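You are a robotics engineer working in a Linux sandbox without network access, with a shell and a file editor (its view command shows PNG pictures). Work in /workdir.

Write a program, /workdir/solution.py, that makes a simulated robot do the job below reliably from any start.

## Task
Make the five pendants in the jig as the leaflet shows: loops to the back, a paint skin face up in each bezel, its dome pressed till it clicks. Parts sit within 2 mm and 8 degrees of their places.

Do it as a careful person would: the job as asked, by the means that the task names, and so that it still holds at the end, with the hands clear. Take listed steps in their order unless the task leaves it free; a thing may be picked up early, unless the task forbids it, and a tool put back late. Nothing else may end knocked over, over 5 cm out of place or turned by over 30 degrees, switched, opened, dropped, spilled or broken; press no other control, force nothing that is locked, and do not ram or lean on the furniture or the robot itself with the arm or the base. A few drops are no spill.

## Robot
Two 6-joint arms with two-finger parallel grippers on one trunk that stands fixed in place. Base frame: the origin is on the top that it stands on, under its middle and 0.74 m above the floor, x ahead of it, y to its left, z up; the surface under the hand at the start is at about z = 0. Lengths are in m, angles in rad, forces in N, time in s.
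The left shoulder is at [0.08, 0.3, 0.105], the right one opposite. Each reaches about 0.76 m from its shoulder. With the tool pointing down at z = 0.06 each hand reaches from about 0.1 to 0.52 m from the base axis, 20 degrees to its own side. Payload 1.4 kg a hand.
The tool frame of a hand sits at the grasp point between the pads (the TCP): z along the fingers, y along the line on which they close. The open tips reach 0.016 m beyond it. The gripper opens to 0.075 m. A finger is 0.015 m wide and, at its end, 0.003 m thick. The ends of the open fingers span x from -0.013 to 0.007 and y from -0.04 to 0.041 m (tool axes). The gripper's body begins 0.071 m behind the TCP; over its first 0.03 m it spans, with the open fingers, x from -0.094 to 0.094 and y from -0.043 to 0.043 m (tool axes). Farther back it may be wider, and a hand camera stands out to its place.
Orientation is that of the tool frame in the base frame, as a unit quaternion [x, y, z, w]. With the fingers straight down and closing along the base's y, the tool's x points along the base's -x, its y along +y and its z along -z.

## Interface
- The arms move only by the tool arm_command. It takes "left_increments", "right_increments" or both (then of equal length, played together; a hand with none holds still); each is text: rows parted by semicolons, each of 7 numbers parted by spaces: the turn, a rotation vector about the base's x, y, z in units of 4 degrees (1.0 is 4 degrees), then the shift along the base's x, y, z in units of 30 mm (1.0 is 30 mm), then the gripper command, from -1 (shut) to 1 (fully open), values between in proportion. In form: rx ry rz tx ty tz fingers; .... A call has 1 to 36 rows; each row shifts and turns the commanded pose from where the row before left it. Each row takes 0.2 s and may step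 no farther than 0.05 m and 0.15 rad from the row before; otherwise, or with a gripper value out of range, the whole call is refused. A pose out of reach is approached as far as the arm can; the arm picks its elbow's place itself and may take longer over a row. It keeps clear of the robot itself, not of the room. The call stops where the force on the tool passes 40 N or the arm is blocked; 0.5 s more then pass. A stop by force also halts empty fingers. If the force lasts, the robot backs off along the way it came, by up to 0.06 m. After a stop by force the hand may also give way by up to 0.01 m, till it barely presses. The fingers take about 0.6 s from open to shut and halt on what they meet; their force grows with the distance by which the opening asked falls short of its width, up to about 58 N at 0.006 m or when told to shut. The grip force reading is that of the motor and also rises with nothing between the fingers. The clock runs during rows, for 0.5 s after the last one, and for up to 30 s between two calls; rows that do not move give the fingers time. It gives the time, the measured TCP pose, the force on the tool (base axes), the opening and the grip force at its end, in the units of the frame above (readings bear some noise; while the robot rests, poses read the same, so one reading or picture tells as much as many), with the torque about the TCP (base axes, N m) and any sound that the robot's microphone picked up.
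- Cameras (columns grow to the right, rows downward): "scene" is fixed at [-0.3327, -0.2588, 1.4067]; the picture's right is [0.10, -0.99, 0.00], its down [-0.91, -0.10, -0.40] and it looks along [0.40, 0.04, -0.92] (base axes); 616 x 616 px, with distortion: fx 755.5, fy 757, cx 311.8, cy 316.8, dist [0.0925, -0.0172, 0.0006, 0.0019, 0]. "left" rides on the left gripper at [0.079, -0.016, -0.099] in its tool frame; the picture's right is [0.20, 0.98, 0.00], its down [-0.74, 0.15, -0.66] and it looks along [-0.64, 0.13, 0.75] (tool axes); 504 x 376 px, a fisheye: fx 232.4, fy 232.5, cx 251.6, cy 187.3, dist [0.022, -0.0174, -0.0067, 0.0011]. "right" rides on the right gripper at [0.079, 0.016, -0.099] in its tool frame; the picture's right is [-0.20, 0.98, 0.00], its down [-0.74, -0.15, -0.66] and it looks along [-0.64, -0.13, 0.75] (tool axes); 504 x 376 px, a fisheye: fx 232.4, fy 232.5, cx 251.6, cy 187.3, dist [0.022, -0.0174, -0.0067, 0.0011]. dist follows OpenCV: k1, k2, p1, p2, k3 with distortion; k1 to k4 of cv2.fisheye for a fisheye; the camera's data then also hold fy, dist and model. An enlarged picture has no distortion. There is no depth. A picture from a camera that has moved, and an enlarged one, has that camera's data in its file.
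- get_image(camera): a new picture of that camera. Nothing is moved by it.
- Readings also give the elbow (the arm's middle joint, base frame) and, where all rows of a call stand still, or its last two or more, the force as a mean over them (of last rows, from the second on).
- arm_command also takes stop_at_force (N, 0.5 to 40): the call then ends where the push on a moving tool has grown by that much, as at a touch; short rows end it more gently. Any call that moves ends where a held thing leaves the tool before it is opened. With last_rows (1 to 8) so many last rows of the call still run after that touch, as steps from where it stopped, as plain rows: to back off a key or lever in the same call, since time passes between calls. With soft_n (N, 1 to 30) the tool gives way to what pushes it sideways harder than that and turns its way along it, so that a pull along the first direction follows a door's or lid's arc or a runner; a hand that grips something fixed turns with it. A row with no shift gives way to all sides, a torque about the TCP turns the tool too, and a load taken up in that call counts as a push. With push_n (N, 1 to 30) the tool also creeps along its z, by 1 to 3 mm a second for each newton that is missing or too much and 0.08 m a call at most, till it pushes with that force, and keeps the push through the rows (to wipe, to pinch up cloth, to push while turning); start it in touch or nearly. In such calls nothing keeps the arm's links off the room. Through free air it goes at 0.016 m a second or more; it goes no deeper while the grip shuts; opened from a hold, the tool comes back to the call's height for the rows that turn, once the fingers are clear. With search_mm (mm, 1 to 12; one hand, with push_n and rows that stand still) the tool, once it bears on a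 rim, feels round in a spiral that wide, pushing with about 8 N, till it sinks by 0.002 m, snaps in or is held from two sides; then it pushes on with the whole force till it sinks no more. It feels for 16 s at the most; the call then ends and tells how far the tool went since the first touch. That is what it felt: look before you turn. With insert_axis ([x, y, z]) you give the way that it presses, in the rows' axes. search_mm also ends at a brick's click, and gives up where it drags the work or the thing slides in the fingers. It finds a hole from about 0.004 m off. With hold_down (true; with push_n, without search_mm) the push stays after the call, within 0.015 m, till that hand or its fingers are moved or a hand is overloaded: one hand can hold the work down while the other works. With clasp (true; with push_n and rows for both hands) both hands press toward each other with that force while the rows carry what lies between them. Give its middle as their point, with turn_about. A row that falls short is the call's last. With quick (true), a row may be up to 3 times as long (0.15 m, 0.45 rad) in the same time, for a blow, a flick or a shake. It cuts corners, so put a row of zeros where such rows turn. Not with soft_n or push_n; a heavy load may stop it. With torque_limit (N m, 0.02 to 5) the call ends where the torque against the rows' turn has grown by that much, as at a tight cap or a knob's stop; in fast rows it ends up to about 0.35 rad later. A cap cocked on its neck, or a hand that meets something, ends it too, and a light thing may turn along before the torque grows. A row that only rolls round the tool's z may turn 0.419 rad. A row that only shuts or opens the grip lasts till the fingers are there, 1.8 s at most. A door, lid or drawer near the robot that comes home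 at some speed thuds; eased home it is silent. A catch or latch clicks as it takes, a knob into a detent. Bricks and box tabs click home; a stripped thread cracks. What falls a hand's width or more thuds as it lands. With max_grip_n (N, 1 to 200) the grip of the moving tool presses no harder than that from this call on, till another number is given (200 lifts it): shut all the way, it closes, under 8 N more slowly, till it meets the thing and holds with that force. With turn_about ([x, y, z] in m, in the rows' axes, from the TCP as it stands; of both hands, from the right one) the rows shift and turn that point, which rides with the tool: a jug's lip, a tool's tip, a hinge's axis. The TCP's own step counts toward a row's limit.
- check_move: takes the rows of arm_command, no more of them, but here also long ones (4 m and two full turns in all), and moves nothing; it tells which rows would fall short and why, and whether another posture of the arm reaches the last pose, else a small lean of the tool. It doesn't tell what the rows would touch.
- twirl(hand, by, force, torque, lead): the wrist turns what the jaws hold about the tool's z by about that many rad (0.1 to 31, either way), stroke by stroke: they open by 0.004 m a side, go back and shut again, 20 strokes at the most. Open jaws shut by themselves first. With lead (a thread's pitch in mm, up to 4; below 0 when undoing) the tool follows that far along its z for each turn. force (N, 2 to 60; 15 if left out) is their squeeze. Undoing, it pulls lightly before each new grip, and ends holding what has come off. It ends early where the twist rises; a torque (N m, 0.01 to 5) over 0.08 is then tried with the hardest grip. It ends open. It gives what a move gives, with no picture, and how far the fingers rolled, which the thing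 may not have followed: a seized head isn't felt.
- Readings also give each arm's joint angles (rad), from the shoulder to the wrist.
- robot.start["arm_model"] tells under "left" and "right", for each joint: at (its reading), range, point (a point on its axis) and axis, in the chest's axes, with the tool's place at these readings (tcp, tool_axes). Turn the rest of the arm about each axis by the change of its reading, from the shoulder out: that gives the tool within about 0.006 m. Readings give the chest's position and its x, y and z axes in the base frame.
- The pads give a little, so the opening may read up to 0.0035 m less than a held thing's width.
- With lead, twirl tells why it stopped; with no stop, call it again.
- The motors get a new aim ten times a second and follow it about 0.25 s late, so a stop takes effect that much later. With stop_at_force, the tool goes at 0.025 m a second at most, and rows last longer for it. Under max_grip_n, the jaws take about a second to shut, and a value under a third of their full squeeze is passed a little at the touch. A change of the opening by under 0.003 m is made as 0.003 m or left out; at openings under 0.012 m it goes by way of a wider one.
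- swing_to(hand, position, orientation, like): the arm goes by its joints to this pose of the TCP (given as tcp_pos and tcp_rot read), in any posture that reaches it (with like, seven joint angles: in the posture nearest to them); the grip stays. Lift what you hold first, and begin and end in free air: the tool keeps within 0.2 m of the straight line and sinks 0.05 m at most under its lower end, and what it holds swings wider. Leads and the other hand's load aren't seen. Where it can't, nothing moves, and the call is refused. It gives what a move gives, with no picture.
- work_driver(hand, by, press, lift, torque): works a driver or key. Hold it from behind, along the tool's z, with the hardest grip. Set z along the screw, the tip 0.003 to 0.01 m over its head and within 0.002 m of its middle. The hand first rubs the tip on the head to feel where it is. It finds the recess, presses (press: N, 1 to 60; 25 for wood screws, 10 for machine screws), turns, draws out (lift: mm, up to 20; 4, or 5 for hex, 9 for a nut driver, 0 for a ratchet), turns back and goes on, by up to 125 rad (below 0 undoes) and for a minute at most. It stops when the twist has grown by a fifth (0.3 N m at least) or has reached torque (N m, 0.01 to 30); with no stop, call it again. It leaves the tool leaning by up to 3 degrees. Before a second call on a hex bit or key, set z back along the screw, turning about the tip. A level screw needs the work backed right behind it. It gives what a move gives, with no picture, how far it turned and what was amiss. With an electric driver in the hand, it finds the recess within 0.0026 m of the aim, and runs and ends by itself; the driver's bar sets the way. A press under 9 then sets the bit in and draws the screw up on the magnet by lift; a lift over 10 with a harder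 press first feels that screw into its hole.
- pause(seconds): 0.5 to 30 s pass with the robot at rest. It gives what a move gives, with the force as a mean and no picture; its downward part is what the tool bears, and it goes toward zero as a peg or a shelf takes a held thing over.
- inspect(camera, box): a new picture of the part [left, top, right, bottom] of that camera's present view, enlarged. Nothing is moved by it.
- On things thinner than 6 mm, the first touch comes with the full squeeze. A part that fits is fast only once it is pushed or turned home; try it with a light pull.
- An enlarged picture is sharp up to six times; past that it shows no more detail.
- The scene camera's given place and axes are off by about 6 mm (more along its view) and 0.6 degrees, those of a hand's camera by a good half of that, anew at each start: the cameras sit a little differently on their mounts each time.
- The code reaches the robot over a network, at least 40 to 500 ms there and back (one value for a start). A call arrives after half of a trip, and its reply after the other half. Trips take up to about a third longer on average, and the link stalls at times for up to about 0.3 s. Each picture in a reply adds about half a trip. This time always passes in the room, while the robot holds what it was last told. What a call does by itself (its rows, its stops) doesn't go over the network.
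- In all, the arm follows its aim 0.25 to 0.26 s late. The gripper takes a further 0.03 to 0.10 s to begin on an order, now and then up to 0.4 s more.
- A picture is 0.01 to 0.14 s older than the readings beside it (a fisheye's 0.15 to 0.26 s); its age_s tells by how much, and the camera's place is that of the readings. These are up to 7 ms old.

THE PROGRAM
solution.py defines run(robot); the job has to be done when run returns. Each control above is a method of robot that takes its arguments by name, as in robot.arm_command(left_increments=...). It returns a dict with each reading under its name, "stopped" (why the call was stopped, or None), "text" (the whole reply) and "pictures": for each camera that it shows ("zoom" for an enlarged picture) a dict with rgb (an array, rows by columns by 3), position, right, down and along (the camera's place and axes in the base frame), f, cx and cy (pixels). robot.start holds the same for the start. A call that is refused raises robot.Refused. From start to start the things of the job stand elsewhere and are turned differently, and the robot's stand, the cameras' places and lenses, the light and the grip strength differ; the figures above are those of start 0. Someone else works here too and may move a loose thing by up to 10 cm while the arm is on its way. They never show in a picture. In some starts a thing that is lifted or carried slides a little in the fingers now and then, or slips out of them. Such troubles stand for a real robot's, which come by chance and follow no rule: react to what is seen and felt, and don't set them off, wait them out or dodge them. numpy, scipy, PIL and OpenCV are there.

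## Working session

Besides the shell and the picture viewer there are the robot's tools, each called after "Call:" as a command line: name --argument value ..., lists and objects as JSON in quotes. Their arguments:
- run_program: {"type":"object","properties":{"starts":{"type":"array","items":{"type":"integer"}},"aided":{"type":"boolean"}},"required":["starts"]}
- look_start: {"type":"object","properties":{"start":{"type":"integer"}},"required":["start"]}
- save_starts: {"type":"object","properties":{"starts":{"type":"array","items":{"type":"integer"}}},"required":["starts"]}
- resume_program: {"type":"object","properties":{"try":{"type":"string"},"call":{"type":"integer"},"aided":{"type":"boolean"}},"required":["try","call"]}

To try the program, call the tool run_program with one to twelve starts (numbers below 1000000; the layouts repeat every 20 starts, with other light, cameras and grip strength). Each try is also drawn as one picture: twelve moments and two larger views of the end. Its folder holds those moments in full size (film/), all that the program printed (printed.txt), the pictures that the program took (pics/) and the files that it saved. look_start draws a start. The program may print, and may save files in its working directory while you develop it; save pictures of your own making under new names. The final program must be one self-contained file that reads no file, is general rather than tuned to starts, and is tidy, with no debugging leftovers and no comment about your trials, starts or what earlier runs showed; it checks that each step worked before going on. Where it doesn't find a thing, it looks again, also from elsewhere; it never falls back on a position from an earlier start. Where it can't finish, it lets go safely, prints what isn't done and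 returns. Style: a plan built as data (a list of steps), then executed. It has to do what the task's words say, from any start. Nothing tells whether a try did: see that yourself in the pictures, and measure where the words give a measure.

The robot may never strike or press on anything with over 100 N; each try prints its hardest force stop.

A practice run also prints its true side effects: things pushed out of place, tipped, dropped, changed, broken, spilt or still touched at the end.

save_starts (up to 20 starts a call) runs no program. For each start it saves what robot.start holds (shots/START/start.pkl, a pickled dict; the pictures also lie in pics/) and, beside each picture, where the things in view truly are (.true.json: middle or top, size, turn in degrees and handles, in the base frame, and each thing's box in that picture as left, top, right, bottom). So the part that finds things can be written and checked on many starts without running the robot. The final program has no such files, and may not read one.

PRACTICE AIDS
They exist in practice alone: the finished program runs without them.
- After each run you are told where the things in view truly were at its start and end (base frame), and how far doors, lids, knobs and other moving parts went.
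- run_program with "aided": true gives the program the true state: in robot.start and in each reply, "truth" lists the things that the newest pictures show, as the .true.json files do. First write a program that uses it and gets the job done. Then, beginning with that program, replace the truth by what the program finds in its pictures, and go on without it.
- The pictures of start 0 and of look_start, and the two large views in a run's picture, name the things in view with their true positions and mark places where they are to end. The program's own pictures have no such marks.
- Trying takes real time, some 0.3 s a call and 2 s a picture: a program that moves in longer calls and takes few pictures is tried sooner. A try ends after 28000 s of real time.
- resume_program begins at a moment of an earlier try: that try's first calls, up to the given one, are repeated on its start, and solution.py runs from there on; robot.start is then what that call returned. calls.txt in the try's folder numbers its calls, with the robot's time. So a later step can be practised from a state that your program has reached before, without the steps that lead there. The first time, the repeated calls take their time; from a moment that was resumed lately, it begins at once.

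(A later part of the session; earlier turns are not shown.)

```bash
cd /workdir; cat src/a_head.py src/b_kit.py src/c_vision.py
```

```text
"""Makes five paint skin pendants in the jig: bezels first, then skins, then domes.

The scene camera finds the jig, the boards and the parts.  Everything finer is
measured by fitting the kit's outlines to enlarged pictures of the hand's camera.
Lengths are in metres and angles in radians; poses are 4 x 4 matrices.
"""
import re
from collections import Counter, namedtuple
from dataclasses import dataclass, field
from functools import cache
from itertools import product

import cv2
import numpy as np
from scipy.ndimage import gaussian_filter1d
from scipy.spatial.transform import Rotation

MM = 0.001
DEG = np.pi / 180
inv = np.linalg.inv


# ------------------------------------------------------------------ poses

def pose(x=0.0, y=0.0, z=0.0, yaw=0.0):
    """A level pose."""
    return twist([0, 0, yaw, x, y, z])


def twist(six):
    """The pose given by a rotation vector and a shift."""
    result = np.eye(4)
    result[:3, :3] = cv2.Rodrigues(np.array(six[:3], float))[0]
    result[:3, 3] = six[3:]
    return result


def untwist(matrix):
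    return np.r_[Rotation.from_matrix(matrix[:3, :3]).as_rotvec(), matrix[:3, 3]]


def frame(axes, origin):
    """The pose with these (nearly square) x, y and z axes."""
    result = np.eye(4)
    left, _, right = np.linalg.svd(np.array(axes, float).T)
    result[:3, :3] = left @ right
    result[:3, 3] = origin
    return result


def apply(matrix, points):
    return np.asarray(points, float) @ matrix[:3, :3].T + matrix[:3, 3]


def yaw_of(matrix):
    return np.arctan2(matrix[1, 0] - matrix[0, 1], matrix[0, 0] + matrix[1, 1])


def tilt_of(matrix):
    return np.arccos(np.clip(matrix[2, 2], -1, 1))


def levelled(matrix, z=None):
    return pose(*matrix[:2, 3], matrix[2, 3] if z is None else z, yaw_of(matrix))


def raised(matrix, height):
    return pose(z=height) @ matrix


def apart(one, other):
    """The level distance between two poses."""
    return np.linalg.norm(one[:2, 3] - other[:2, 3])


def wrap(angle, period=2 * np.pi):
    return (angle + period / 2) % period - period / 2


def unit(vectors):
    return vectors / (np.linalg.norm(vectors, axis=-1, keepdims=True) + 1e-12)


def spread(tilt=0.0, yaw=0.0, xy=0.0, z=0.0):
    """How far a pose may be off, in its own axes (degrees and millimetres)."""
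    return np.array([tilt * DEG, tilt * DEG, yaw * DEG, xy * MM, xy * MM, z * MM]) + 1e-6



# ------------------------------------------------------------------ the kit

@dataclass(frozen=True)
class Shape:
    """A rounded rectangle: half the sides of its core and the radius round that, in mm."""
    name: str
    core: tuple
    radius: float
    period: float       # the least turn after which it looks the same, 0 for any

    def outline(self, step=1.2):
        """Points of the core's edge, and the way outward from each."""
        points, normals = [], []
        count = max(4, int(np.pi / 2 * self.radius / step))
        for quarter, corner in enumerate(((1, 1), (-1, 1), (-1, -1), (1, -1))):
            corner = np.multiply(corner, self.core)
            angles = (quarter + (np.arange(count) + 0.5) / count) * np.pi / 2
            points += [corner] * count
            normals += list(np.c_[np.cos(angles), np.sin(angles)])
            outward = np.array([np.cos((quarter + 1) * np.pi / 2), np.sin((quarter + 1) * np.pi / 2)])
            length = 2 * self.core[quarter % 2]
            pieces = int(length / step)
            for piece in range(pieces):
                points.append(corner + np.array([-outward[1], outward[0]]) * length * (piece + 0.5) / pieces)
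                normals.append(outward)
        return np.array(points, float), np.array(normals)

    def width(self, turn=0.0):
        """The width between fingers that are turned so far against it, in metres."""
        return 2 * MM * (self.radius + np.abs([np.cos(turn), np.sin(turn)]) @ self.core)


ROUND = Shape("round", (0, 0), 18.0, 0.0)
OVAL = Shape("oval", (0, 6), 15.0, np.pi)
SQUARE = Shape("square", (12, 12), 4.5, np.pi / 2)


class Contour:
    """The silhouette of level rings round a shape, each given as (growth, height) in mm.

    sign is 1 where it is brighter outside, -1 where darker and 0 where that varies;
    facing is 1 for only the stretch toward the eye.  With toward, only the stretch is
    kept that faces that way by more than the cosine cone.
    """

    def __init__(self, shape, rings, sign=0, facing=0, at=(0, 0), step=1.2, toward=None, cone=-0.5):
        core, normals = shape.outline(step)
        if toward is not None:
            kept = normals @ unit(np.array(toward, float)) > cone
            core, normals = core[kept], normals[kept]
        self.outward = np.c_[normals, np.zeros(len(core))]
        self.rings = MM * np.array([np.c_[at + core + (shape.radius + growth) * normals,
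                                          np.full(len(core), height)] for growth, height in rings])
        self.sign, self.facing = sign, facing

    def edges(self, eye):
        rays = self.rings - eye
        slopes = (rays * self.outward).sum(2) / np.maximum(-rays[..., 2], 1e-3)
        kept = np.flatnonzero(self.facing * (slopes[0] + 0.15) <= 0)
        outward = self.outward[kept]
        return (self.rings[slopes.argmax(0)[kept], kept], outward[:, [1, 0, 2]] * [-1, 1, 0],
                outward, np.full(len(kept), self.sign))


class Strokes:
    """Straight edges, each given as (start, end, outward, sign, number of points) in mm."""

    def __init__(self, strokes):
        rows = [(MM * (np.add(start, np.subtract(end, start) * share)), unit(np.subtract(end, start)),
                 outward, sign)
                for start, end, outward, sign, count in strokes
                for share in np.arange(1, count + 1) / (count + 1)]
        self.columns = tuple(np.array(column, float) for column in zip(*rows))

    def edges(self, eye):
        return self.columns


class Model:
    """The edges that a thing shows, the level at which most of them lie, and their extent."""

    def __init__(self, level, radius, *lines):
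        self.level, self.radius, self.lines = level * MM, radius * MM, lines

    def edges(self, eye):
        return tuple(np.concatenate(column) for column in zip(*(line.edges(eye) for line in self.lines)))


WALL = 2.45             # mm that a bezel reaches beyond its skin and dome
FLOOR = 2.0 * MM        # a bezel's floor
HEIGHTS = {"bezel": 9 * MM, "skin": 3 * MM, "dome": 12 * MM}
RIM = HEIGHTS["bezel"]
LOOP = Shape("loop", (0, 0), 4.7, 0.0)
POST = Shape("post", (0, 0), 10.0, 0.0)


def loop_middle(shape):
    return 0, shape.core[1] + shape.radius + WALL + 3.3


@cache
def part_model(kind, shape):
    radius = np.hypot(*shape.core) + shape.radius
    if kind == "bezel":
        at = loop_middle(shape)
        return Model(8, radius + 11,
                     Contour(shape, [(WALL, 9)]), Contour(shape, [(WALL, 0.7)], facing=1),
                     Contour(shape, [(0.6, 8.1)], step=2.4),
                     Contour(LOOP, [(0.1, 7.8)], at=at, step=0.6, toward=(0, 1)),
                     Contour(LOOP, [(-2.47, 7.7)], at=at, step=0.9))
    if kind == "skin":
        return Model(3, radius, Contour(shape, [(0, 3)]), Contour(shape, [(0, 0.4)], facing=1, step=2.4))
    if shape is SQUARE:
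        wall, cap = 8.0, [(-3.5, 12)]
    else:
        wall = 7.15
        cap = [(shape.radius * (np.cos(angle) - 1), wall + (12 - wall) * np.sin(angle))
               for angle in np.linspace(0.1, 1.0, 10)]
    return Model(4, radius, Contour(shape, [(0, 0), (0, wall)] + cap),
                 Contour(shape, [(0, wall)], facing=1, step=2.4))


def hull(shape, growth, low, high):
    """The corners of an upright solid round a shape; growth in mm, low and high in metres."""
    rings = [(growth, low / MM), (growth, high / MM)]
    return Contour(shape, rings, step=4).rings.reshape(-1, 3)


@dataclass(frozen=True)
class Pendant:
    """One pendant of the leaflet, and its nest on the jig (mm to the right and to the back)."""
    nest: tuple
    shape: Shape
    metal: str
    paint: str


LEAFLET = (
    Pendant((-34, 28), SQUARE, "silver", "orange"),
    Pendant((34, 28), SQUARE, "gold", "purple"),
    Pendant((-64, -33.9), ROUND, "gold", "pink"),
    Pendant((0, -33.9), OVAL, "copper", "green"),
    Pendant((64, -33.9), ROUND, "silver", "blue"),
)

# The four fences of a nest: core and radius of their outer edge, its span in degrees,
# and how far behind the nest's middle the mark for the loop lies.
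FENCES = {SQUARE: ((11.93, 11.93), 11.8, (0, 90), 22.95),
          ROUND: ((0, 0), 25.15, (23.85, 66.15), 24.37),
          OVAL: ((0.48, 6.44), 21.5, (23.2, 66.9), 27.37)}
FENCE_HEIGHT, FENCE_WIDTH = 4.8 * MM, 2.72 * MM
JIG_TOP, BOARD_TOP, POST_TOP = 16 * MM, 6 * MM, 15 * MM
JIG_PLATE = Shape("jig", (94, 66), 1.0, np.pi)
BOARD_PLATE = Shape("board", (134, 69), 1.0, np.pi)
POSTS = [(x * MM, y * MM) for x in (-105, -35, 35, 105) for y in (-37, 37)]


def jig_model():
    strokes, marks = [], []
    for pendant in LEAFLET:
        core, radius, span, mark = FENCES[pendant.shape]
        angles = np.linspace(*span, 4) * DEG
        for mirror in ((1, 1, 1), (1, -1, 1), (-1, 1, 1), (-1, -1, 1)):
            middle = np.r_[pendant.nest + np.multiply(core, mirror[:2]), FENCE_HEIGHT / MM]
            rays = np.c_[np.cos(angles), np.sin(angles), 0 * angles] * mirror
            outer, inner = middle + radius * rays, middle + (radius - FENCE_WIDTH / MM) * rays
            strokes += [(outer[k], outer[k + 1], rays[k] + rays[k + 1], -1, 3) for k in range(3)]
            strokes += [(inner[k], inner[k + 1], -rays[k] - rays[k + 1], -1, 2) for k in range(3)]
            strokes += [(outer[end], inner[end], rays[end] - rays[beside], -1, 2)
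                        for end, beside in ((0, 1), (3, 2))]
        at = np.add(pendant.nest, (0, mark))
        marks += [Contour(Shape("mark", (0, 0), size, 0.0), [(0, 0)], sign, at=at, step=2)
                  for size, sign in ((5.03, 1), (4.05, -1))]
    return Model(4, 105, Strokes(strokes), *marks)


JIG = jig_model()
FENCE_POINTS = JIG.lines[0].columns[0]
JIG_AND_PLATE = Model(3, 122, *JIG.lines,
                      Contour(JIG_PLATE, [(0, -JIG_TOP / MM), (0, 0)], step=3))
BOARD = Model(4, 155, Contour(BOARD_PLATE, [(0, 0), (0, BOARD_TOP / MM)], sign=1, step=4))

# The hand's frame has its origin midway between the pads' tips, x along the line on which
# they close, y away from the camera and z up the fingers.  HAND is its pose in the tool's.
HAND = frame([[0, -1, 0], [-1, 0, 0], [0, 0, -1]], [0.0015, 0, 0.0152])
FULL_OPENING = 75 * MM
TIP_HALF_WIDTH = 5.5 * MM


def finger_model(opening):
    strokes = []
    for side in (1, -1):
        def at(x, y, z):
            return side * (x + opening / 2 / MM), y, z
        strokes += [(at(0, -5.35, 0), at(0, 5.48, 0.04), (-side, 0, 0), 1, 8),
                    (at(0, 5.48, 0.04), at(0, 22.7, 20), (-side, 0, 0), 1, 8),
                    (at(2.85, -5.81, 0.3), at(4.96, -5.69, 12), (side, 0, 0), 1, 12),
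                    (at(-0.2, -5.35, 0), at(1.1, -5.35, 0), (0, -1, -1), 1, 2),
                    (at(1.2, -5.67, -0.3), at(2.4, -5.67, -0.3), (0, -1, -1), 1, 3)]
    return Model(0, 45, Strokes(strokes))


def finger_solids(opening):
    """Convex solids that together cover both fingers, in the hand's frame."""
    sections = [(-0.4, 3, -6, 5.5), (14, 5.5, -6, 17.6), (30, 12, -7, 27), (80, 30, -12, 30)]
    return [MM * np.array([(side * (opening / 2 / MM + x), y, z)
                           for z, thick, near, far in sections[k:k + 2]
                           for x in (0, thick) for y in (near, far)])
            for side in (1, -1) for k in range(len(sections) - 1)]

# ------------------------------------------------------------------ vision

Fit = namedtuple("Fit", "pose support count")


class Picture:
    """An enlarged (distortion-free) picture, and the camera's pose when it was taken."""

    def __init__(self, data):
        self.rgb = np.ascontiguousarray(data["rgb"], np.float32)
        self.tone = 16 * np.sqrt(self.rgb)
        self.f = float(data["f"])
        self.centre = np.array([data["cx"], data["cy"]], float)
        self.camera = frame([data["right"], data["down"], data["along"]], data["position"])
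        self.hidden = np.zeros(self.rgb.shape[:2], np.uint8)
        grain = gaussian_filter1d(cv2.blur(self.tone, (1, 5)), 0.7, axis=1, order=1)
        self.faint = max(1.0, 3 * np.median(np.sqrt((grain ** 2).mean(2))))     # the least edge that counts

    def project(self, points):
        seen = apply(inv(self.camera), points)
        return self.f * seen[..., :2] / np.maximum(seen[..., 2:], 0.01) + self.centre

    def onto_level(self, pixels, z):
        """Where the rays through these pixels meet the level z."""
        rays = np.c_[(pixels - self.centre) / self.f, np.ones(len(pixels))] @ self.camera[:3, :3].T
        eye = self.camera[:3, 3]
        return eye + rays * ((z - eye[2]) / np.minimum(rays[:, 2:], -0.05))

    def pixel_size(self, point):
        return max(apply(inv(self.camera), point)[2], 0.02) / self.f

    def hide(self, points, margin=3):
        """Leaves what lies behind this convex solid out of later fits."""
        pixels = np.clip(self.project(points), -4000, 4000)
        hull = cv2.convexHull(pixels.round().astype(np.int32))
        cv2.fillConvexPoly(self.hidden, hull, 1)
        cv2.polylines(self.hidden, [hull], True, 1, 2 * margin)

    def shows(self, pixels, border=4):
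        height, width = self.hidden.shape
        inside = ((pixels >= border) & (pixels < [width - border, height - border])).all(-1)
        at = np.where(inside[..., None], pixels, 0).astype(int)
        return inside & (self.hidden[at[..., 1], at[..., 0]] == 0)

    def sample(self, image, pixels):
        pixels = pixels.astype(np.float32)
        return cv2.remap(image, pixels[..., 0], pixels[..., 1], cv2.INTER_LINEAR,
                         borderMode=cv2.BORDER_REPLICATE)

    def colours(self, points):
        """The colours at those of these points that show, relative to the light neutral tones."""
        pixels = self.project(points)
        pixels = pixels[self.shows(pixels)]
        if len(pixels) < 5:
            return None
        flat = self.rgb[::4, ::4].reshape(-1, 3)
        neutral = flat[np.ptp(flat, axis=1) < 0.3 * flat.max(1) + 2]
        grey = neutral.mean(1)
        white = np.median(neutral[grey >= np.percentile(grey, 80)], axis=0)
        return (self.sample(cv2.blur(self.rgb, (3, 3)), pixels[None])[0] + 1) / (white + 1)


def edge_steps(picture, pixels, normals, signs, reach, keep=4):
    """The strongest steps of colour across each expected edge: their offsets and strengths."""
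    offsets = np.arange(-np.ceil(reach) - 3, np.ceil(reach) + 3.01, 0.5)
    along = np.c_[-normals[:, 1], normals[:, 0]]
    line = pixels[:, None] + offsets[None, :, None] * normals[:, None]
    profile = np.mean([picture.sample(picture.tone, line + k * along[:, None])
                       for k in (-2, -1, 0, 1, 2)], axis=0)
    slope = 2 * gaussian_filter1d(profile, 1.4, axis=1, order=1)
    strength = np.where(signs[:, None] == 0, np.sqrt((slope ** 2).mean(2)),
                        signs[:, None] * slope.mean(2))
    before, middle, after = strength[:, 4:-6], strength[:, 5:-5], strength[:, 6:-4]
    peaks = np.where((middle >= before) & (middle > after) & (middle > 0), middle, 0)
    shift = 0.25 * (before - after) / np.minimum(before - 2 * middle + after, -1e-6)
    best = np.argsort(-peaks, axis=1)[:, :keep]
    places = offsets[5:-5] + np.clip(shift, -0.25, 0.25)
    return np.take_along_axis(places, best, 1), np.take_along_axis(peaks, best, 1)


def seen_edges(picture, model, place):
    """The model's edge points that the picture can show: points, pixels, normals and signs."""
    points, along, outward, signs = model.edges(apply(inv(place), picture.camera[:3, 3]))
    pixels = picture.project(apply(place, points))
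    tangents = unit(picture.project(apply(place, points + 1e-4 * along)) - pixels)
    normals = np.c_[-tangents[:, 1], tangents[:, 0]]
    outside = picture.project(apply(place, points + 1e-4 * outward)) - pixels
    normals *= np.where((outside * normals).sum(1) < 0, -1, 1)[:, None]
    shown = picture.shows(pixels)
    return points[shown], pixels[shown], normals[shown], signs[shown]


def fit(picture, model, guess, sigma, reach, start=None):
    """Moves a model from its guessed pose till its edges lie on those of the picture.

    sigma holds the pose near the guess, and reach bounds the search across an edge.
    """
    place = guess if start is None else start
    size = picture.pixel_size(place[:3, 3])
    finest = max(0.5, 0.08 * MM / size)
    width = max(reach / size / 2, finest)
    widths = list(np.geomspace(width, finest, 2 + int(2 * np.log(width / finest)))) + [finest]
    for width in widths:
        points, pixels, normals, signs = seen_edges(picture, model, place)
        if len(points) < 8:
            return Fit(place, 0.0, 0)
        offsets, strengths = edge_steps(picture, pixels, normals, signs, 2.5 * width + 2)
        merit = strengths ** 2 / (strengths ** 2 + picture.faint ** 2)
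        merit *= strengths / (strengths[:, :1] + 1e-6)
        noise = width * np.sqrt(max(len(points), 30) / 30)
        for _ in range(4):
            to_camera = inv(picture.camera) @ place
            seen = apply(to_camera, points)
            now = picture.f * seen[:, :2] / seen[:, 2:] + picture.centre
            misses = offsets + ((pixels - now) * normals).sum(1)[:, None]
            weights = merit * np.exp(-0.5 * (misses / width) ** 2)
            weights /= weights.sum(1, keepdims=True) + 0.15
            pull = np.c_[normals, -(normals * seen[:, :2]).sum(1) / seen[:, 2]]
            pull = (picture.f * pull / seen[:, 2:]) @ to_camera[:3, :3]
            slopes = np.c_[np.cross(points, pull), pull] / noise
            normal = slopes.T @ (slopes * weights.sum(1)[:, None]) + np.diag(sigma ** -2)
            wanted = slopes.T @ (weights * misses).sum(1) / noise
            wanted -= untwist(inv(guess) @ place) / sigma ** 2
            place = place @ twist(np.linalg.solve(normal, wanted))
    agree = (np.abs(misses) < 2.5 * finest) & (strengths > np.maximum(0.4 * strengths[:, :1], picture.faint))
    return Fit(place, float(agree.any(1).mean()), len(points))


def match(picture, model, guess, radius, turns, cell, count=1):
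    """The level poses near a guess at which the model's edges agree best with the picture's.

    The picture is flattened onto the model's level, and the directions of its edges
    are correlated with the model's.  Gives (score, pose) pairs, the best first.
    """
    z = guess[2, 3] + model.level
    half = int(np.ceil((model.radius + 0.012) / cell))
    span = half + int(np.ceil(radius / cell))
    fine = int(np.clip(round(cell / picture.pixel_size(guess[:3, 3])), 1, 3))
    steps = (np.arange((2 * span + 1) * fine) - (fine - 1) / 2) / fine - span
    xs, ys = np.meshgrid(guess[0, 3] + cell * steps, guess[1, 3] + cell * steps)
    pixels = picture.project(np.dstack([xs, ys, np.full_like(xs, z)]))
    size = (2 * span + 1,) * 2
    flat = cv2.resize(picture.sample(picture.tone, pixels), size, interpolation=cv2.INTER_AREA)
    shown = cv2.resize(picture.shows(pixels).astype(np.float32), size, interpolation=cv2.INTER_AREA)
    dx, dy = (cv2.Sobel(flat, cv2.CV_32F, *order, scale=1 / 8) for order in ((1, 0), (0, 1)))
    xx, yy, xy = (dx * dx).mean(2), (dy * dy).mean(2), (dx * dy).mean(2)
    gain = shown / (xx + yy + picture.faint ** 2)
    fields = [cv2.GaussianBlur(part * gain, (0, 0), 0.8) for part in (xx - yy, 2 * xy)]
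    best = np.full((2 * (span - half) + 1,) * 2, -1.0, np.float32)
    best_turn = np.zeros_like(best)
    for turn in turns:
        place = guess @ pose(yaw=turn)
        points, along = model.edges(apply(inv(place), picture.camera[:3, 3]))[:2]
        first, second = (picture.onto_level(picture.project(apply(place, p)), z)[:, :2]
                         for p in (points, points + 1e-4 * along))
        angles = 2 * np.arctan2(*(second - first).T[::-1]) + np.pi
        at = np.clip(((first - guess[:2, 3]) / cell).round().astype(int) + half, 0, 2 * half)
        score = 0
        for field, values in zip(fields, (np.cos(angles), np.sin(angles))):
            kernel = np.zeros((2 * half + 1,) * 2, np.float32)
            np.add.at(kernel, (at[:, 1], at[:, 0]), values / len(values))
            score = score + cv2.matchTemplate(field, kernel, cv2.TM_CCORR)
        best_turn[score > best] = turn
        best = np.maximum(best, score)
    found = []
    for _ in range(count):
        _, score, _, (column, row) = cv2.minMaxLoc(best)
        shift = cell * (np.array([column, row]) - (span - half))
        found.append((score, pose(*shift) @ guess @ pose(yaw=best_turn[row, column])))
        cv2.circle(best, (column, row), int(0.008 / cell) + 1, -1.0, -1)
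    return found
```

```bash
cd /workdir; cat src/d_arm.py src/g_plan.py
```

```text
# ------------------------------------------------------------------ cameras and arms

class Trouble(Exception):
    """A step cannot go on as it was planned."""


def enlarge(robot, camera, place, points):
    """An enlarged picture that just holds these points, by a camera that has this pose."""
    lens = robot.start["pictures"][camera]
    size = np.array(lens["rgb"].shape[1::-1])
    seen = apply(inv(place), points)
    angles = np.arctan2(np.linalg.norm(seen[:, :2], axis=1), seen[:, 2])
    radii = np.tan(np.minimum(angles, 1.2)) if camera == "scene" else angles
    pixels = [lens["cx"], lens["cy"]] + lens["f"] * radii[:, None] * unit(seen[:, :2])
    if camera != "scene":
        pixels = np.clip(pixels, [lens["cx"] - 165, 0], [lens["cx"] + 165, 290])
    side = int(np.clip(np.ptp(pixels, axis=0).max(), 84, size.min()))
    corner = np.clip((pixels.min(0) + pixels.max(0) - side) / 2, 0, size - side).astype(int)
    reply = robot.inspect(camera=camera, box=[*corner.tolist(), *(corner + side).tolist()])
    return Picture(reply["pictures"]["zoom"])


class Arm:
    """One arm, with what has been learnt of how it differs from its readings.

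    The joints stick, so a pose is reached well only by a move that ends with every joint
    running the same way as the last time.  lower() makes such a move and keeps the lag.
    """

    JOINTS = [0, 1, 3, 4, 5, 6]
    RUN_UP = np.array([0.03, 0, -0.02, 0, -0.03, 0.035])    # of the joints that a descent leaves still
    RISE = 24 * MM
    SAFE_HEIGHT = 46 * MM       # of the fingertips: above the parts, wherever they lie
    CARRY_HEIGHT = 62 * MM
    INNER_RADIUS = 0.185        # nearer to its foot, the hand may not turn freely
    GRIP_FORCE = 15

    def __init__(self, robot, side):
        self.robot, self.side = robot, side
        model = robot.start["arm_model"][side]
        chest = frame(robot.start["chest axes"], robot.start["chest position"])
        self.rest = np.array(model["at"])[self.JOINTS]
        self.limits = np.array(model["range"])[self.JOINTS]
        self.pivots = apply(chest, np.array(model["point"])[self.JOINTS])
        self.axes = unit(np.array(model["axis"])[self.JOINTS] @ chest[:3, :3].T)
        self.rest_pose = chest @ frame(model["tool_axes"], model["tcp"]) @ HAND
        self.foot = self.pivots[0, :2]
        self.inward = -np.sign(self.foot[1])        # the sense of a bearing toward the other arm
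        self.lag, self.strokes = np.zeros(6), 0
        self.slant, self.lift = np.zeros(3), 0.0
        self.fingers, self.halted = 1.0, None
        self.note(robot.start)
        self.aim = self.read
        self.mount = inv(self.read) @ Picture(robot.start["pictures"][side]).camera
        self.knows_tips = False

    def note(self, reply):
        tool = np.eye(4)
        tool[:3, :3] = Rotation.from_quat(reply[f"{self.side}_tcp_rot"]).as_matrix()
        tool[:3, 3] = reply[f"{self.side}_tcp_pos"]
        self.read = tool @ HAND
        self.opening = reply[f"{self.side}_width"]

    # Geometry

    def forward(self, joints):
        """The hand's pose at these joint angles, and how it moves with each of them."""
        chain, axes, pivots = np.eye(4), [], []
        for axis, pivot, turn in zip(self.axes, self.pivots, joints - self.rest):
            axes.append(chain[:3, :3] @ axis)
            pivots.append(apply(chain, pivot))
            link = twist([*(axis * turn), 0, 0, 0])
            link[:3, 3] = pivot - link[:3, :3] @ pivot
            chain = chain @ link
        hand = chain @ self.rest_pose
        return hand, np.c_[axes, np.cross(axes, hand[:3, 3] - pivots)].T

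    def solve(self, hand):
        """The joint angles for a pose of the hand."""
        bearing = self.bearing(hand)
        joints = np.array([bearing, 0.2, 1.8, 1.15, 1.57, wrap(bearing - yaw_of(hand) - np.pi / 2)])
        for _ in range(20):
            now, slopes = self.forward(joints)
            miss = np.r_[untwist(hand @ inv(now))[:3], (hand - now)[:3, 3]]
            step = np.linalg.solve(slopes.T @ slopes + 1e-7 * np.eye(6), slopes.T @ miss)
            joints += step / max(1, np.abs(step).max() / 0.5)
            if np.abs(step).max() < 1e-4:
                break
        return joints

    def bearing(self, place):
        return np.arctan2(*(place[:2, 3] - self.foot)[::-1])

    def radius(self, place):
        return np.linalg.norm(place[:2, 3] - self.foot)

    def station(self, bearing, radius, z):
        """The pose of a hand that points straight away from the arm's foot."""
        return pose(*(self.foot + radius * np.array([np.cos(bearing), np.sin(bearing)])), z, bearing - np.pi / 2)

    def corrected(self, place, way=1):
        """The true pose for a pose that is read or, with way -1, the other way round."""
        result = raised(place, way * self.lift)
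        slant = apply(pose(yaw=self.bearing(place)), way * self.slant)
        result[:3, :3] = twist([*slant, 0, 0, 0])[:3, :3] @ place[:3, :3]
        return result

    @property
    def hand(self):
        return self.corrected(self.read)

    place = hand

    def learn(self, seen, z):
        """Corrects the readings by a level thing of this height; gives the correction."""
        before = self.hand
        truly = levelled(seen, z) @ inv(seen) @ before
        turn = untwist(truly @ inv(self.read))[:3]
        self.slant = apply(pose(yaw=-self.bearing(self.read)), turn) * [1, 1, 0]
        self.lift = truly[2, 3] - self.read[2, 3]
        return self.hand @ inv(before)

    def margin(self, goal):
        """How far the joints stay from their ends at this pose."""
        joints = self.solve(self.corrected(goal, -1))
        return np.minimum(joints - self.limits[:, 0], self.limits[:, 1] - joints).min()

    def clear(self, goals):
        """Whether the robot lets the hand go to the first of these poses and on through the rest."""
        goals = [self.corrected(goal, -1) for goal in goals]
        route = self.route(goals[0])
        route = route[::-(1 + len(route) // 20)][::-1]
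        reply = self.robot.check_move(**self.rows([self.within_limits(place) for place in route + goals]))
        short = re.search(r"fall short: row ([\d, ]+)", reply["text"])
        return not short or max(map(int, re.findall(r"\d+", short[1]))) <= len(route)

    def route(self, end):
        """Poses that lead at carrying height to above this one, round the arm's own foot."""
        def over(place, bearing=None, radius=None):
            bearing = self.bearing(place) if bearing is None else bearing
            radius = self.radius(place) if radius is None else radius
            result = pose(yaw=bearing - self.bearing(place)) @ place
            result[:2, 3] = self.foot + radius * np.array([np.cos(bearing), np.sin(bearing)])
            result[2, 3] = max(place[2, 3], self.CARRY_HEIGHT - self.lift)
            return result

        ends = [over(place, radius=max(self.radius(place), self.INNER_RADIUS)) for place in (self.aim, end)]
        turns = [untwist(pose(yaw=np.pi / 2 - self.bearing(place)) @ place)[:3] for place in ends]
        count = int(max(apart(*ends) / 0.03, np.linalg.norm(turns[1] - turns[0]) / 0.12)) + 2
        poses = [over(self.aim)]
        for share in np.linspace(0, 1, count):
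            place = pose(*((1 - share) * ends[0] + share * ends[1])[:3, 3])
            turn = twist([*((1 - share) * turns[0] + share * turns[1]), 0, 0, 0])
            place = place @ pose(yaw=self.bearing(place) - np.pi / 2) @ turn
            poses.append(over(place, radius=max(self.radius(place), self.INNER_RADIUS)))
        return poses + [over(end)]

    # Moves

    def rows(self, poses):
        tools = [place @ inv(HAND) for place in [self.aim, *poses]]
        rows = [[*untwist(after @ inv(before))[:3] / (4 * DEG), *(after - before)[:3, 3] / 0.03, self.fingers]
                for before, after in zip(tools, tools[1:])]
        return {f"{self.side}_increments": "; ".join(" ".join(f"{v:.5f}" for v in row) for row in rows)}

    def within_limits(self, place):
        """The pose, or the nearest one that leaves the wrist some room."""
        joints = self.solve(place)
        kept = np.clip(joints, self.limits[:, 0] + 0.015, self.limits[:, 1] - 0.015)
        return place if np.array_equal(joints, kept) else self.forward(kept)[0]

    def play(self, poses, **options):
        """Commands these poses, one row each unless they lie too far apart; gives the last reply."""
        steps = []
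        poses = [self.within_limits(place) for place in poses]
        for before, after in zip([self.aim, *poses], poses):
            change = untwist(inv(before) @ after)
            count = int(max(np.linalg.norm(change[:3]) / 0.14, np.linalg.norm(change[3:]) / 0.04)) + 1
            steps += [before @ twist(change * (k + 1) / count) for k in range(count)]
        for first in range(0, len(steps), 36):
            part = steps[first:first + 36]
            reply = self.robot.arm_command(**self.rows(part), **options)
            self.note(reply)
            self.halted = reply["stopped"] or ("out of reach" if "out of reach" in reply["text"] else None)
            self.aim = self.read if self.halted else part[-1]
            if self.halted:
                break
        return reply

    def move(self, poses):
        self.play(poses)
        if self.halted:
            raise Trouble(f"the {self.side} arm was halted: {self.halted}")

    def open_to(self, opening):
        """Sets the opening that the fingers take during the next move."""
        self.fingers = float(np.clip(2 * opening / FULL_OPENING - 1, -1, 1))

    def grip(self, opening=0.0):
        """Opens or shuts the fingers where the hand stands."""
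        self.open_to(opening)
        self.play([self.aim] * 2, max_grip_n=self.GRIP_FORCE)

    def rise(self, height):
        self.move([raised(self.aim, height / 2)] + [raised(self.aim, height)] * 3)

    def travel(self, goal):
        goal = self.corrected(goal, -1)
        self.move(self.route(goal) + [goal] * 2)
        self.strokes = 0

    def lower(self, goal):
        """Comes straight down onto a pose, after a run-up above it."""
        far = apart(self.hand, goal) > 25 * MM or abs(yaw_of(inv(self.hand) @ goal)) > 20 * DEG
        end = self.forward(self.solve(self.corrected(goal, -1)) + self.lag)[0]
        top = self.solve(raised(end, max(self.RISE, self.SAFE_HEIGHT - goal[2, 3])))
        top[3] = min(top[3], self.limits[3, 1] - 0.02)
        run_up = [self.forward(top + share * self.RUN_UP)[0] for share in (1, 1, 0.75, 0.5, 0.3, 0.15, 0)]
        top = run_up[-1]
        if far:
            self.move(self.route(top))
        lead = [raised(self.aim, max(top[2, 3] - self.aim[2, 3], 0))] * 2
        self.move(lead + run_up + [raised(end, height * MM) for height in (18, 12, 8, 5, 3, 1.5, 0, 0, 0)])
        lag = np.clip(self.solve(self.aim) - self.solve(self.read), -0.04, 0.04)
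        self.strokes = 1 if far else self.strokes + 1
        self.lag += (lag - self.lag) * max(1 / self.strokes, 0.5)

    def push_down(self, force):
        """Pushes straight down till the force has grown by this much; gives what was heard."""
        reply = self.play([raised(self.aim, -4 * MM * row) for row in range(1, 33)], stop_at_force=force)
        heard = re.search(r"heard: (.*)", reply["text"])
        return heard[1] if heard else ""

    # The hand's camera

    def view(self, points):
        """An enlarged picture of these points, with the fingers marked as hiding what is behind."""
        picture = enlarge(self.robot, self.side, self.hand @ self.mount, points)
        picture.camera = self.hand @ self.mount
        for solid in finger_solids(self.opening):
            picture.hide(apply(self.hand, solid))
        return picture

    def find_tips(self):
        """Measures where the camera sits against the open fingers; it takes a light background."""
        picture = enlarge(self.robot, self.side, self.mount,
                          MM * np.array([(-48, -12, 0), (48, -12, 0), (-48, 25, 20), (48, 25, 20)]))
        picture.camera = self.mount
        model = finger_model(FULL_OPENING)
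        best = max((fit(picture, model, np.eye(4), spread(0.2, 0.2, 4, 4), 4 * MM, pose(x * MM, y * MM))
                    for x in (-4, 0, 4) for y in (-5, 0, 5)), key=lambda found: found.support)
        if best.support > 0.9:
            self.mount = inv(best.pose) @ self.mount
            self.knows_tips = True



# ------------------------------------------------------------------ the plan

Step = namedtuple("Step", "stage action part")
ACTIONS = {"seat": Worker.seat_part, "press": Worker.press, "check": Worker.check}
STAGES = (("bezel", ["seat"]), ("skin", ["seat"]), ("dome", ["seat", "press"]), ("bezel", ["check"]))
ATTEMPTS = 7


def make_plan(worker):
    """The leaflet's steps.  Within a stage the parts nearest to the jig go first, which frees their posts."""
    def distance(part):
        return np.inf if part.missing else apart(part.place, worker.jig.place)

    return [Step(stage, action, part)
            for stage, (kind, actions) in enumerate(STAGES)
            for part in sorted((part for part in worker.parts if part.kind == kind), key=distance)
            for action in actions]


def undone(plan):
    return [step for step in plan if step.action not in step.part.done]


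def next_step(plan, attempts, held):
    """Of the earliest stage, the step for the part in the hand or else the one tried least; None at the end."""
    first = {}
    for step in undone(plan):
        first.setdefault(step.part.pendant, step)
    ready = [step for step in first.values() if attempts[step] < ATTEMPTS]
    return min(ready, key=lambda step: (step.stage, step.part is not held, attempts[step]), default=None)


def execute(worker, plan):
    attempts, failures_in_hand = Counter(), 0
    while step := next_step(plan, attempts, worker.held()):
        try:
            if worker.held() and (worker.held() is not step.part or failures_in_hand > 1):
                worker.set_aside(worker.held())
            ACTIONS[step.action](worker, step.part, attempts[step])
            step.part.done.add(step.action)
        except Trouble as trouble:
            print(f"To {step.action} the {step.part.name}: {trouble}.")
            worker.back_off()
        attempts[step] += 1
        failures_in_hand = failures_in_hand + 1 if worker.held() else 0


def run(robot):
    worker = Worker(robot)
    try:
        worker.survey()
    except Trouble as trouble:
        print(f"No pendant is made: {trouble}.")
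        return
    plan = make_plan(worker)
    execute(worker, plan)
    worker.clear_away()
    for step in undone(plan):
        print(f"Not done: {step.action} the {step.part.name}.")
```

```bash
cd /workdir; cat src/e_bench.py
```

```text
# ------------------------------------------------------------------ what is where

COLOURS = {"gold": (1, 0.76, 0.24), "copper": (1, 0.52, 0.28), "silver": (1, 1, 1), "clear": (1, 1, 1),
           "orange": (1, 0.55, 0.28), "purple": (0.63, 0.48, 1), "pink": (1, 0.35, 0.65),
           "green": (0.5, 1, 0.48), "blue": (0.38, 0.54, 1)}
COLOURLESS = ("silver", "clear")
LEVELS = (0.0, BOARD_TOP, POST_TOP)     # the jig's top is about as high as the posts
SURE, LIKELY = 0.78, 0.55               # shares of a part's edges that agree with a picture


def leans(*sizes):
    """No lean, then leans of these many degrees toward six sides."""
    return [np.eye(4)] + [twist([size * DEG * np.cos(way), size * DEG * np.sin(way), 0, 0, 0, 0])
                          for size in sizes for way in np.arange(6) * np.pi / 3]


def ring(place, radius):
    angles = np.arange(12) * np.pi / 6
    return place[:3, 3] + radius * np.c_[np.cos(angles), np.sin(angles), 0 * angles]


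def is_dark_plate(picture, place):
    inside, outside = (picture.sample(picture.rgb, picture.project(
        apply(place, Contour(BOARD_PLATE, [(growth, 0)], step=8).rings)))[0].mean(1) for growth in (-8, 14))
    return np.percentile(inside, 70) < 0.6 * np.median(outside)


def tints(colours):
    return colours / colours.max(-1, keepdims=True)


@dataclass(eq=False)
class Fixture:
    """The jig or a board; z is the height of its model's origin, top that of its plate."""
    name: str
    model: Model
    plate: Shape
    z: float
    top: float
    place: np.ndarray = None

    def distance(self, place):
        """How far a pose lies beyond the plate's edge."""
        beyond = np.abs((inv(self.place) @ place)[:2, 3]) - MM * np.add(self.plate.core, self.plate.radius)
        return np.linalg.norm(np.maximum(beyond, 0))


@dataclass(eq=False)
class Part:
    """A bezel, skin or dome.  Its pose is kept against what it is on: a fixture, an arm or its bezel."""
    kind: str
    colour: str
    pendant: Pendant
    on: object = None
    local: np.ndarray = None
    missing: bool = True
    done: set = field(default_factory=set)      # the actions that have been carried out on it

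    @property
    def shape(self):
        return self.pendant.shape

    @property
    def name(self):
        return f"{self.colour} {self.shape.name} {self.kind}"

    @property
    def model(self):
        return part_model(self.kind, self.shape)

    @property
    def growth(self):
        return WALL if self.kind == "bezel" else 0.0

    @property
    def period(self):
        return 2 * np.pi if self.kind == "bezel" else self.shape.period

    @property
    def place(self):
        return self.on.place @ self.local

    def set(self, place, on=None):
        self.on = on or self.on
        self.local = inv(self.on.place) @ place

    def width(self, turn):
        return self.shape.width(turn) + 2 * self.growth * MM

    def solid(self, beyond=0.0):
        return apply(self.place, hull(self.shape, self.growth + beyond, 0, HEIGHTS[self.kind]))

    def turns(self, step, most=np.pi):
        """The turns, this far apart, at which it may look different."""
        count = int(min(most, self.period / 2) / step)
        return step * np.arange(-count, count + 1)

    def spread(self, tilt, yaw, xy, z):
        return spread(tilt, yaw if self.period else 0, xy, z)


class Bench:
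    """The arms, the fixtures and the parts, and the ways of looking at them."""

    def __init__(self, robot):
        self.robot = robot
        self.arms = [Arm(robot, side) for side in ("left", "right")]
        self.scene = Picture(robot.start["pictures"]["scene"]).camera
        self.jig = Fixture("jig", JIG_AND_PLATE, JIG_PLATE, JIG_TOP, JIG_TOP)
        self.boards = [Fixture("board", BOARD, BOARD_PLATE, 0.0, BOARD_TOP) for _ in range(2)]
        self.fixtures = [self.jig, *self.boards]
        self.parts = ([Part("bezel", pendant.metal, pendant) for pendant in LEAFLET]
                      + [Part("skin", pendant.paint, pendant) for pendant in LEAFLET]
                      + [Part("dome", "clear", pendant) for pendant in LEAFLET])
        self.misleading = []        # (model, pose) of sightings that a closer look did not bear out

    def bezel(self, part):
        return self.parts[LEAFLET.index(part.pendant)]

    def known(self, but=None):
        """The parts whose places are known, but for one and what lies in it."""
        return [part for part in self.parts if not part.missing and but not in (part, part.on)]

    def contents(self, part):
        return [other for other in self.parts if other.on is part]

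    def held(self):
        return next((part for part in self.parts if part.on in self.arms), None)

    def lose(self, part):
        part.set(part.place, self.nearest_fixture(part.place))
        part.missing = True
        part.done.clear()

    def seat(self, part):
        """Where a part is to rest in the jig."""
        if part.kind == "bezel":
            return self.jig.place @ pose(*np.multiply(part.pendant.nest, MM))
        return self.bezel(part).place @ pose(z=FLOOR + (HEIGHTS["skin"] if part.kind == "dome" else 0))

    def posts(self):
        return [(board, pose(x, y, POST_TOP)) for board in self.boards for x, y in POSTS]

    def floor(self, place):
        """The height of the plate or the table under a pose."""
        return max([fixture.top for fixture in self.fixtures if fixture.distance(place) == 0], default=0.0)

    def level(self, place):
        """The height at which a part would lie at this pose."""
        on_post = any(apart(board.place @ post, place) < 10 * MM for board, post in self.posts())
        return POST_TOP if on_post else self.floor(place)

    def nearest_fixture(self, place):
        return min(self.fixtures, key=lambda fixture: fixture.distance(place))

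    def obstacles(self, but):
        """Points on the tops of the fences, the posts and the other parts."""
        return np.vstack([apply(self.jig.place, FENCE_POINTS)]
                         + [apply(board.place @ post, hull(POST, 0, 0, 0)) for board, post in self.posts()]
                         + [part.solid(-inset) for part in self.known(but) for inset in (0, 7)])

    # Searching

    def scene_view(self, place, radius):
        return enlarge(self.robot, "scene", self.scene, ring(levelled(place, 0), radius))

    def notice_fixture(self, picture, fixture, guess, radius):
        """Looks in one picture for a fixture within this distance of a guess."""
        guess = levelled(guess, fixture.z)
        cell, most = (2 * MM, 40) if fixture is self.jig else (4 * MM, 88)
        whole = len(fixture.model.edges(np.array([0, 0, 1.0]))[0])
        for _, start in match(picture, fixture.model, guess, radius, np.arange(-most, most + 1, 4) * DEG, cell, 4):
            if any(other is not fixture and other.place is not None and apart(other.place, start) < 0.13
                   for other in self.fixtures):
                continue
            found = fit(picture, fixture.model, start, spread(2, 4, 10, 5), 8 * MM)
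            if (found.support > 0.6 and found.support * found.count > 0.5 * whole
                    and (fixture is self.jig or is_dark_plate(picture, found.pose))):
                fixture.place = levelled(found.pose, fixture.z)
                return

    def notice_parts(self, picture, around, radius, levels):
        """Looks in one picture for the parts that are missing; the clearest sighting counts first."""
        sightings = []
        wanted = [part for part in self.parts if part.missing]
        for model, level in product(dict.fromkeys(part.model for part in wanted), levels):
            alike = [part for part in wanted if part.model is model]
            guess = pose(*around[:2, 3], level, -np.pi / 2)
            for score, start in match(picture, model, guess, radius, alike[0].turns(6 * DEG), 1.0 * MM, 6):
                fitting = [part for part in alike if score > 0.2 and self.stands_out(picture, part, start)]
                if fitting:
                    found = fit(picture, model, start, alike[0].spread(3, 5, 3, 4), 2 * MM)
                    sightings += [(score * found.support, part, found.pose) for part in fitting
                                  if found.support > LIKELY]
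        eye = picture.camera[:3, 3]
        for _, part, place in sorted(sightings, key=lambda sighting: -sighting[0]):
            taken = [at for model, at in self.misleading if model is part.model]
            taken += [other.place for other in self.known() if other.kind == part.kind or part.colour in COLOURLESS]
            ray = place[:3, 3] - eye
            place = pose(*(eye + ray * (self.level(place) - eye[2]) / ray[2]), yaw_of(place))
            if part.missing and all(apart(other, place) > 16 * MM for other in taken):
                part.set(place, self.nearest_fixture(place))
                part.missing = False

    def face(self, part, place):
        """Points spread over what shows of a part's top."""
        height = HEIGHTS["skin"] if part.kind == "skin" else 5 * MM
        return apply(place, np.vstack([hull(part.shape, -inset, height, height) for inset in (3, 6, 9)]))

    def has_colour(self, picture, part, place):
        colours = picture.colours(self.face(part, place))
        if colours is None:
            return False
        misses = {name: np.linalg.norm(tints(np.median(colours, 0)) - tint) for name, tint in COLOURS.items()}
        return misses[part.colour] < min(0.35, min(misses.values()) + 0.1)

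    def stands_out(self, picture, part, place):
        """Whether a part would look like this; on a dark board, brightness tells silver from glass."""
        around = picture.colours(apply(place, hull(part.shape, 9, 0, 0)))
        if around is None or not self.has_colour(picture, part, place):
            return False
        contrast = np.median(picture.colours(self.face(part, place)).mean(1)) / np.median(around.mean(1))
        if np.median(around) > 0.45 or part.colour not in COLOURLESS:
            return True
        return 1.1 < contrast < 3 if part.colour == "clear" else contrast > 1.6

    # Measuring

    def mask(self, picture, parts):
        for part in parts:
            picture.hide(part.solid(0.3), margin=2)

    def settle_on(self, arm, fixture, picture, found):
        """Takes over a fit of a fixture: for the arm's corrections, the fixture and the picture."""
        change = arm.learn(found.pose, fixture.z)
        fixture.place = levelled(change @ found.pose, fixture.z)
        picture.camera = change @ picture.camera

    def register(self, arm, fixture):
        """Measures the hand against a fixture that may be some way off; tells whether it was seen."""
        picture = arm.view(apply(fixture.place, hull(fixture.plate, 30, 0, 0)))
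        self.mask(picture, [part for part in self.known() if part.on is arm])
        camera, best = picture.camera, Fit(None, 0.0, 0)
        cell, reach = (1.5 * MM, 5 * MM) if fixture is self.jig else (3 * MM, 12 * MM)
        for lean in leans(3, 6):
            lean = pose(*arm.hand[:3, 3]) @ lean @ pose(*-arm.hand[:3, 3])
            picture.camera = lean @ camera
            (_, start), = match(picture, fixture.model, fixture.place, 0.04, np.arange(-10, 11, 2) * DEG, cell)
            found = fit(picture, fixture.model, fixture.place, spread(3, 6, 30, 8), reach, start)
            if found.support > best.support and found.count > 40:
                best = found._replace(pose=inv(lean) @ found.pose)
            if best.support > 0.8:
                break
        picture.camera = camera
        if best.support > 0.6:
            self.settle_on(arm, fixture, picture, best)
        return best.support > 0.6

    def view_nest(self, arm, part):
        """A picture of a part's nest; the hand is measured against the fences in it."""
        picture = arm.view(ring(self.seat(self.bezel(part)), 52 * MM))
        bare = picture.hidden.copy()
        self.mask(picture, self.known())
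        found = fit(picture, JIG, self.jig.place, spread(1, 2, 5, 3), 3 * MM)
        if found.support < 0.75:
            (_, start), = match(picture, JIG, self.jig.place, 10 * MM, np.arange(-2, 3) * DEG, 1.0 * MM)
            found = max(found, fit(picture, JIG, self.jig.place, spread(1, 2, 5, 3), 3 * MM, start),
                        key=lambda tried: tried.support)
        if found.support < 0.55 or found.count < 25:
            raise Trouble(f"the {arm.side} hand cannot make out the nest")
        self.settle_on(arm, self.jig, picture, found)
        picture.hidden = bare
        return picture

    def locate(self, picture, part, sigma, radius, levels=(), sure=SURE):
        """Measures a part within this distance of its last pose; tells whether it is there.

        sigma says how far off it is expected to be.  Where the picture does not bear that out,
        the part is tried turned, aslant and at these other levels.
        """
        last = part.place
        shows_colour = part.kind != "dome" and not part.done and not self.contents(part)

        def tries():
            yield fit(picture, part.model, last, part.spread(*sigma), min(radius, 2 * MM))
            (_, start), = match(picture, part.model, last, radius, part.turns(3 * DEG, 20 * DEG), 0.6 * MM)
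            yield fit(picture, part.model, start, part.spread(*sigma), 1.5 * MM)
            for lean, guess in product(leans(11, 23), [last] + [levelled(last, z) for z in levels]):
                (_, start), = match(picture, part.model, guess @ lean, radius + 3 * MM,
                                    part.turns(6 * DEG, 32 * DEG), 0.9 * MM)
                yield fit(picture, part.model, start, part.spread(8, 8, 5, 5), 3 * MM)

        best = Fit(last, 0.0, 0)
        for found in tries():
            if (found.support > best.support + 0.04 and found.count > 30
                    and (not shows_colour or self.has_colour(picture, part, found.pose))):
                best = found
            if best.support > sure:
                break
        if best.support > LIKELY:
            part.set(best.pose)
        return best.support > LIKELY

    def lies_flat(self, picture, skin):
        """Whether paint covers the bezel's floor up to the far wall, and that wall is bare."""
        seat, top = self.seat(skin), HEIGHTS["skin"] / MM
        eye = apply(inv(seat), picture.camera[:3, 3])
        bands = [picture.colours(apply(seat, Contour(skin.shape, [band], toward=-eye[:2], cone=0.5).rings[0]))
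                 for band in ((-1.6, top), (0.5, top + 2.8))]
        middle = picture.colours(self.face(skin, seat @ pose(*(-4 * MM * unit(eye[:2])))))
        if middle is None or any(band is None for band in bands):
            return False
        paint, metal = tints(np.median(middle, 0)), np.array(COLOURS[skin.pendant.metal])
        shares = [np.mean((tints(band) - (paint + metal) / 2) @ (paint - metal) > 0) for band in bands]
        return np.linalg.norm(paint - COLOURS[skin.colour]) < 0.4 and shares[0] > 0.7 and shares[1] < 0.2
```

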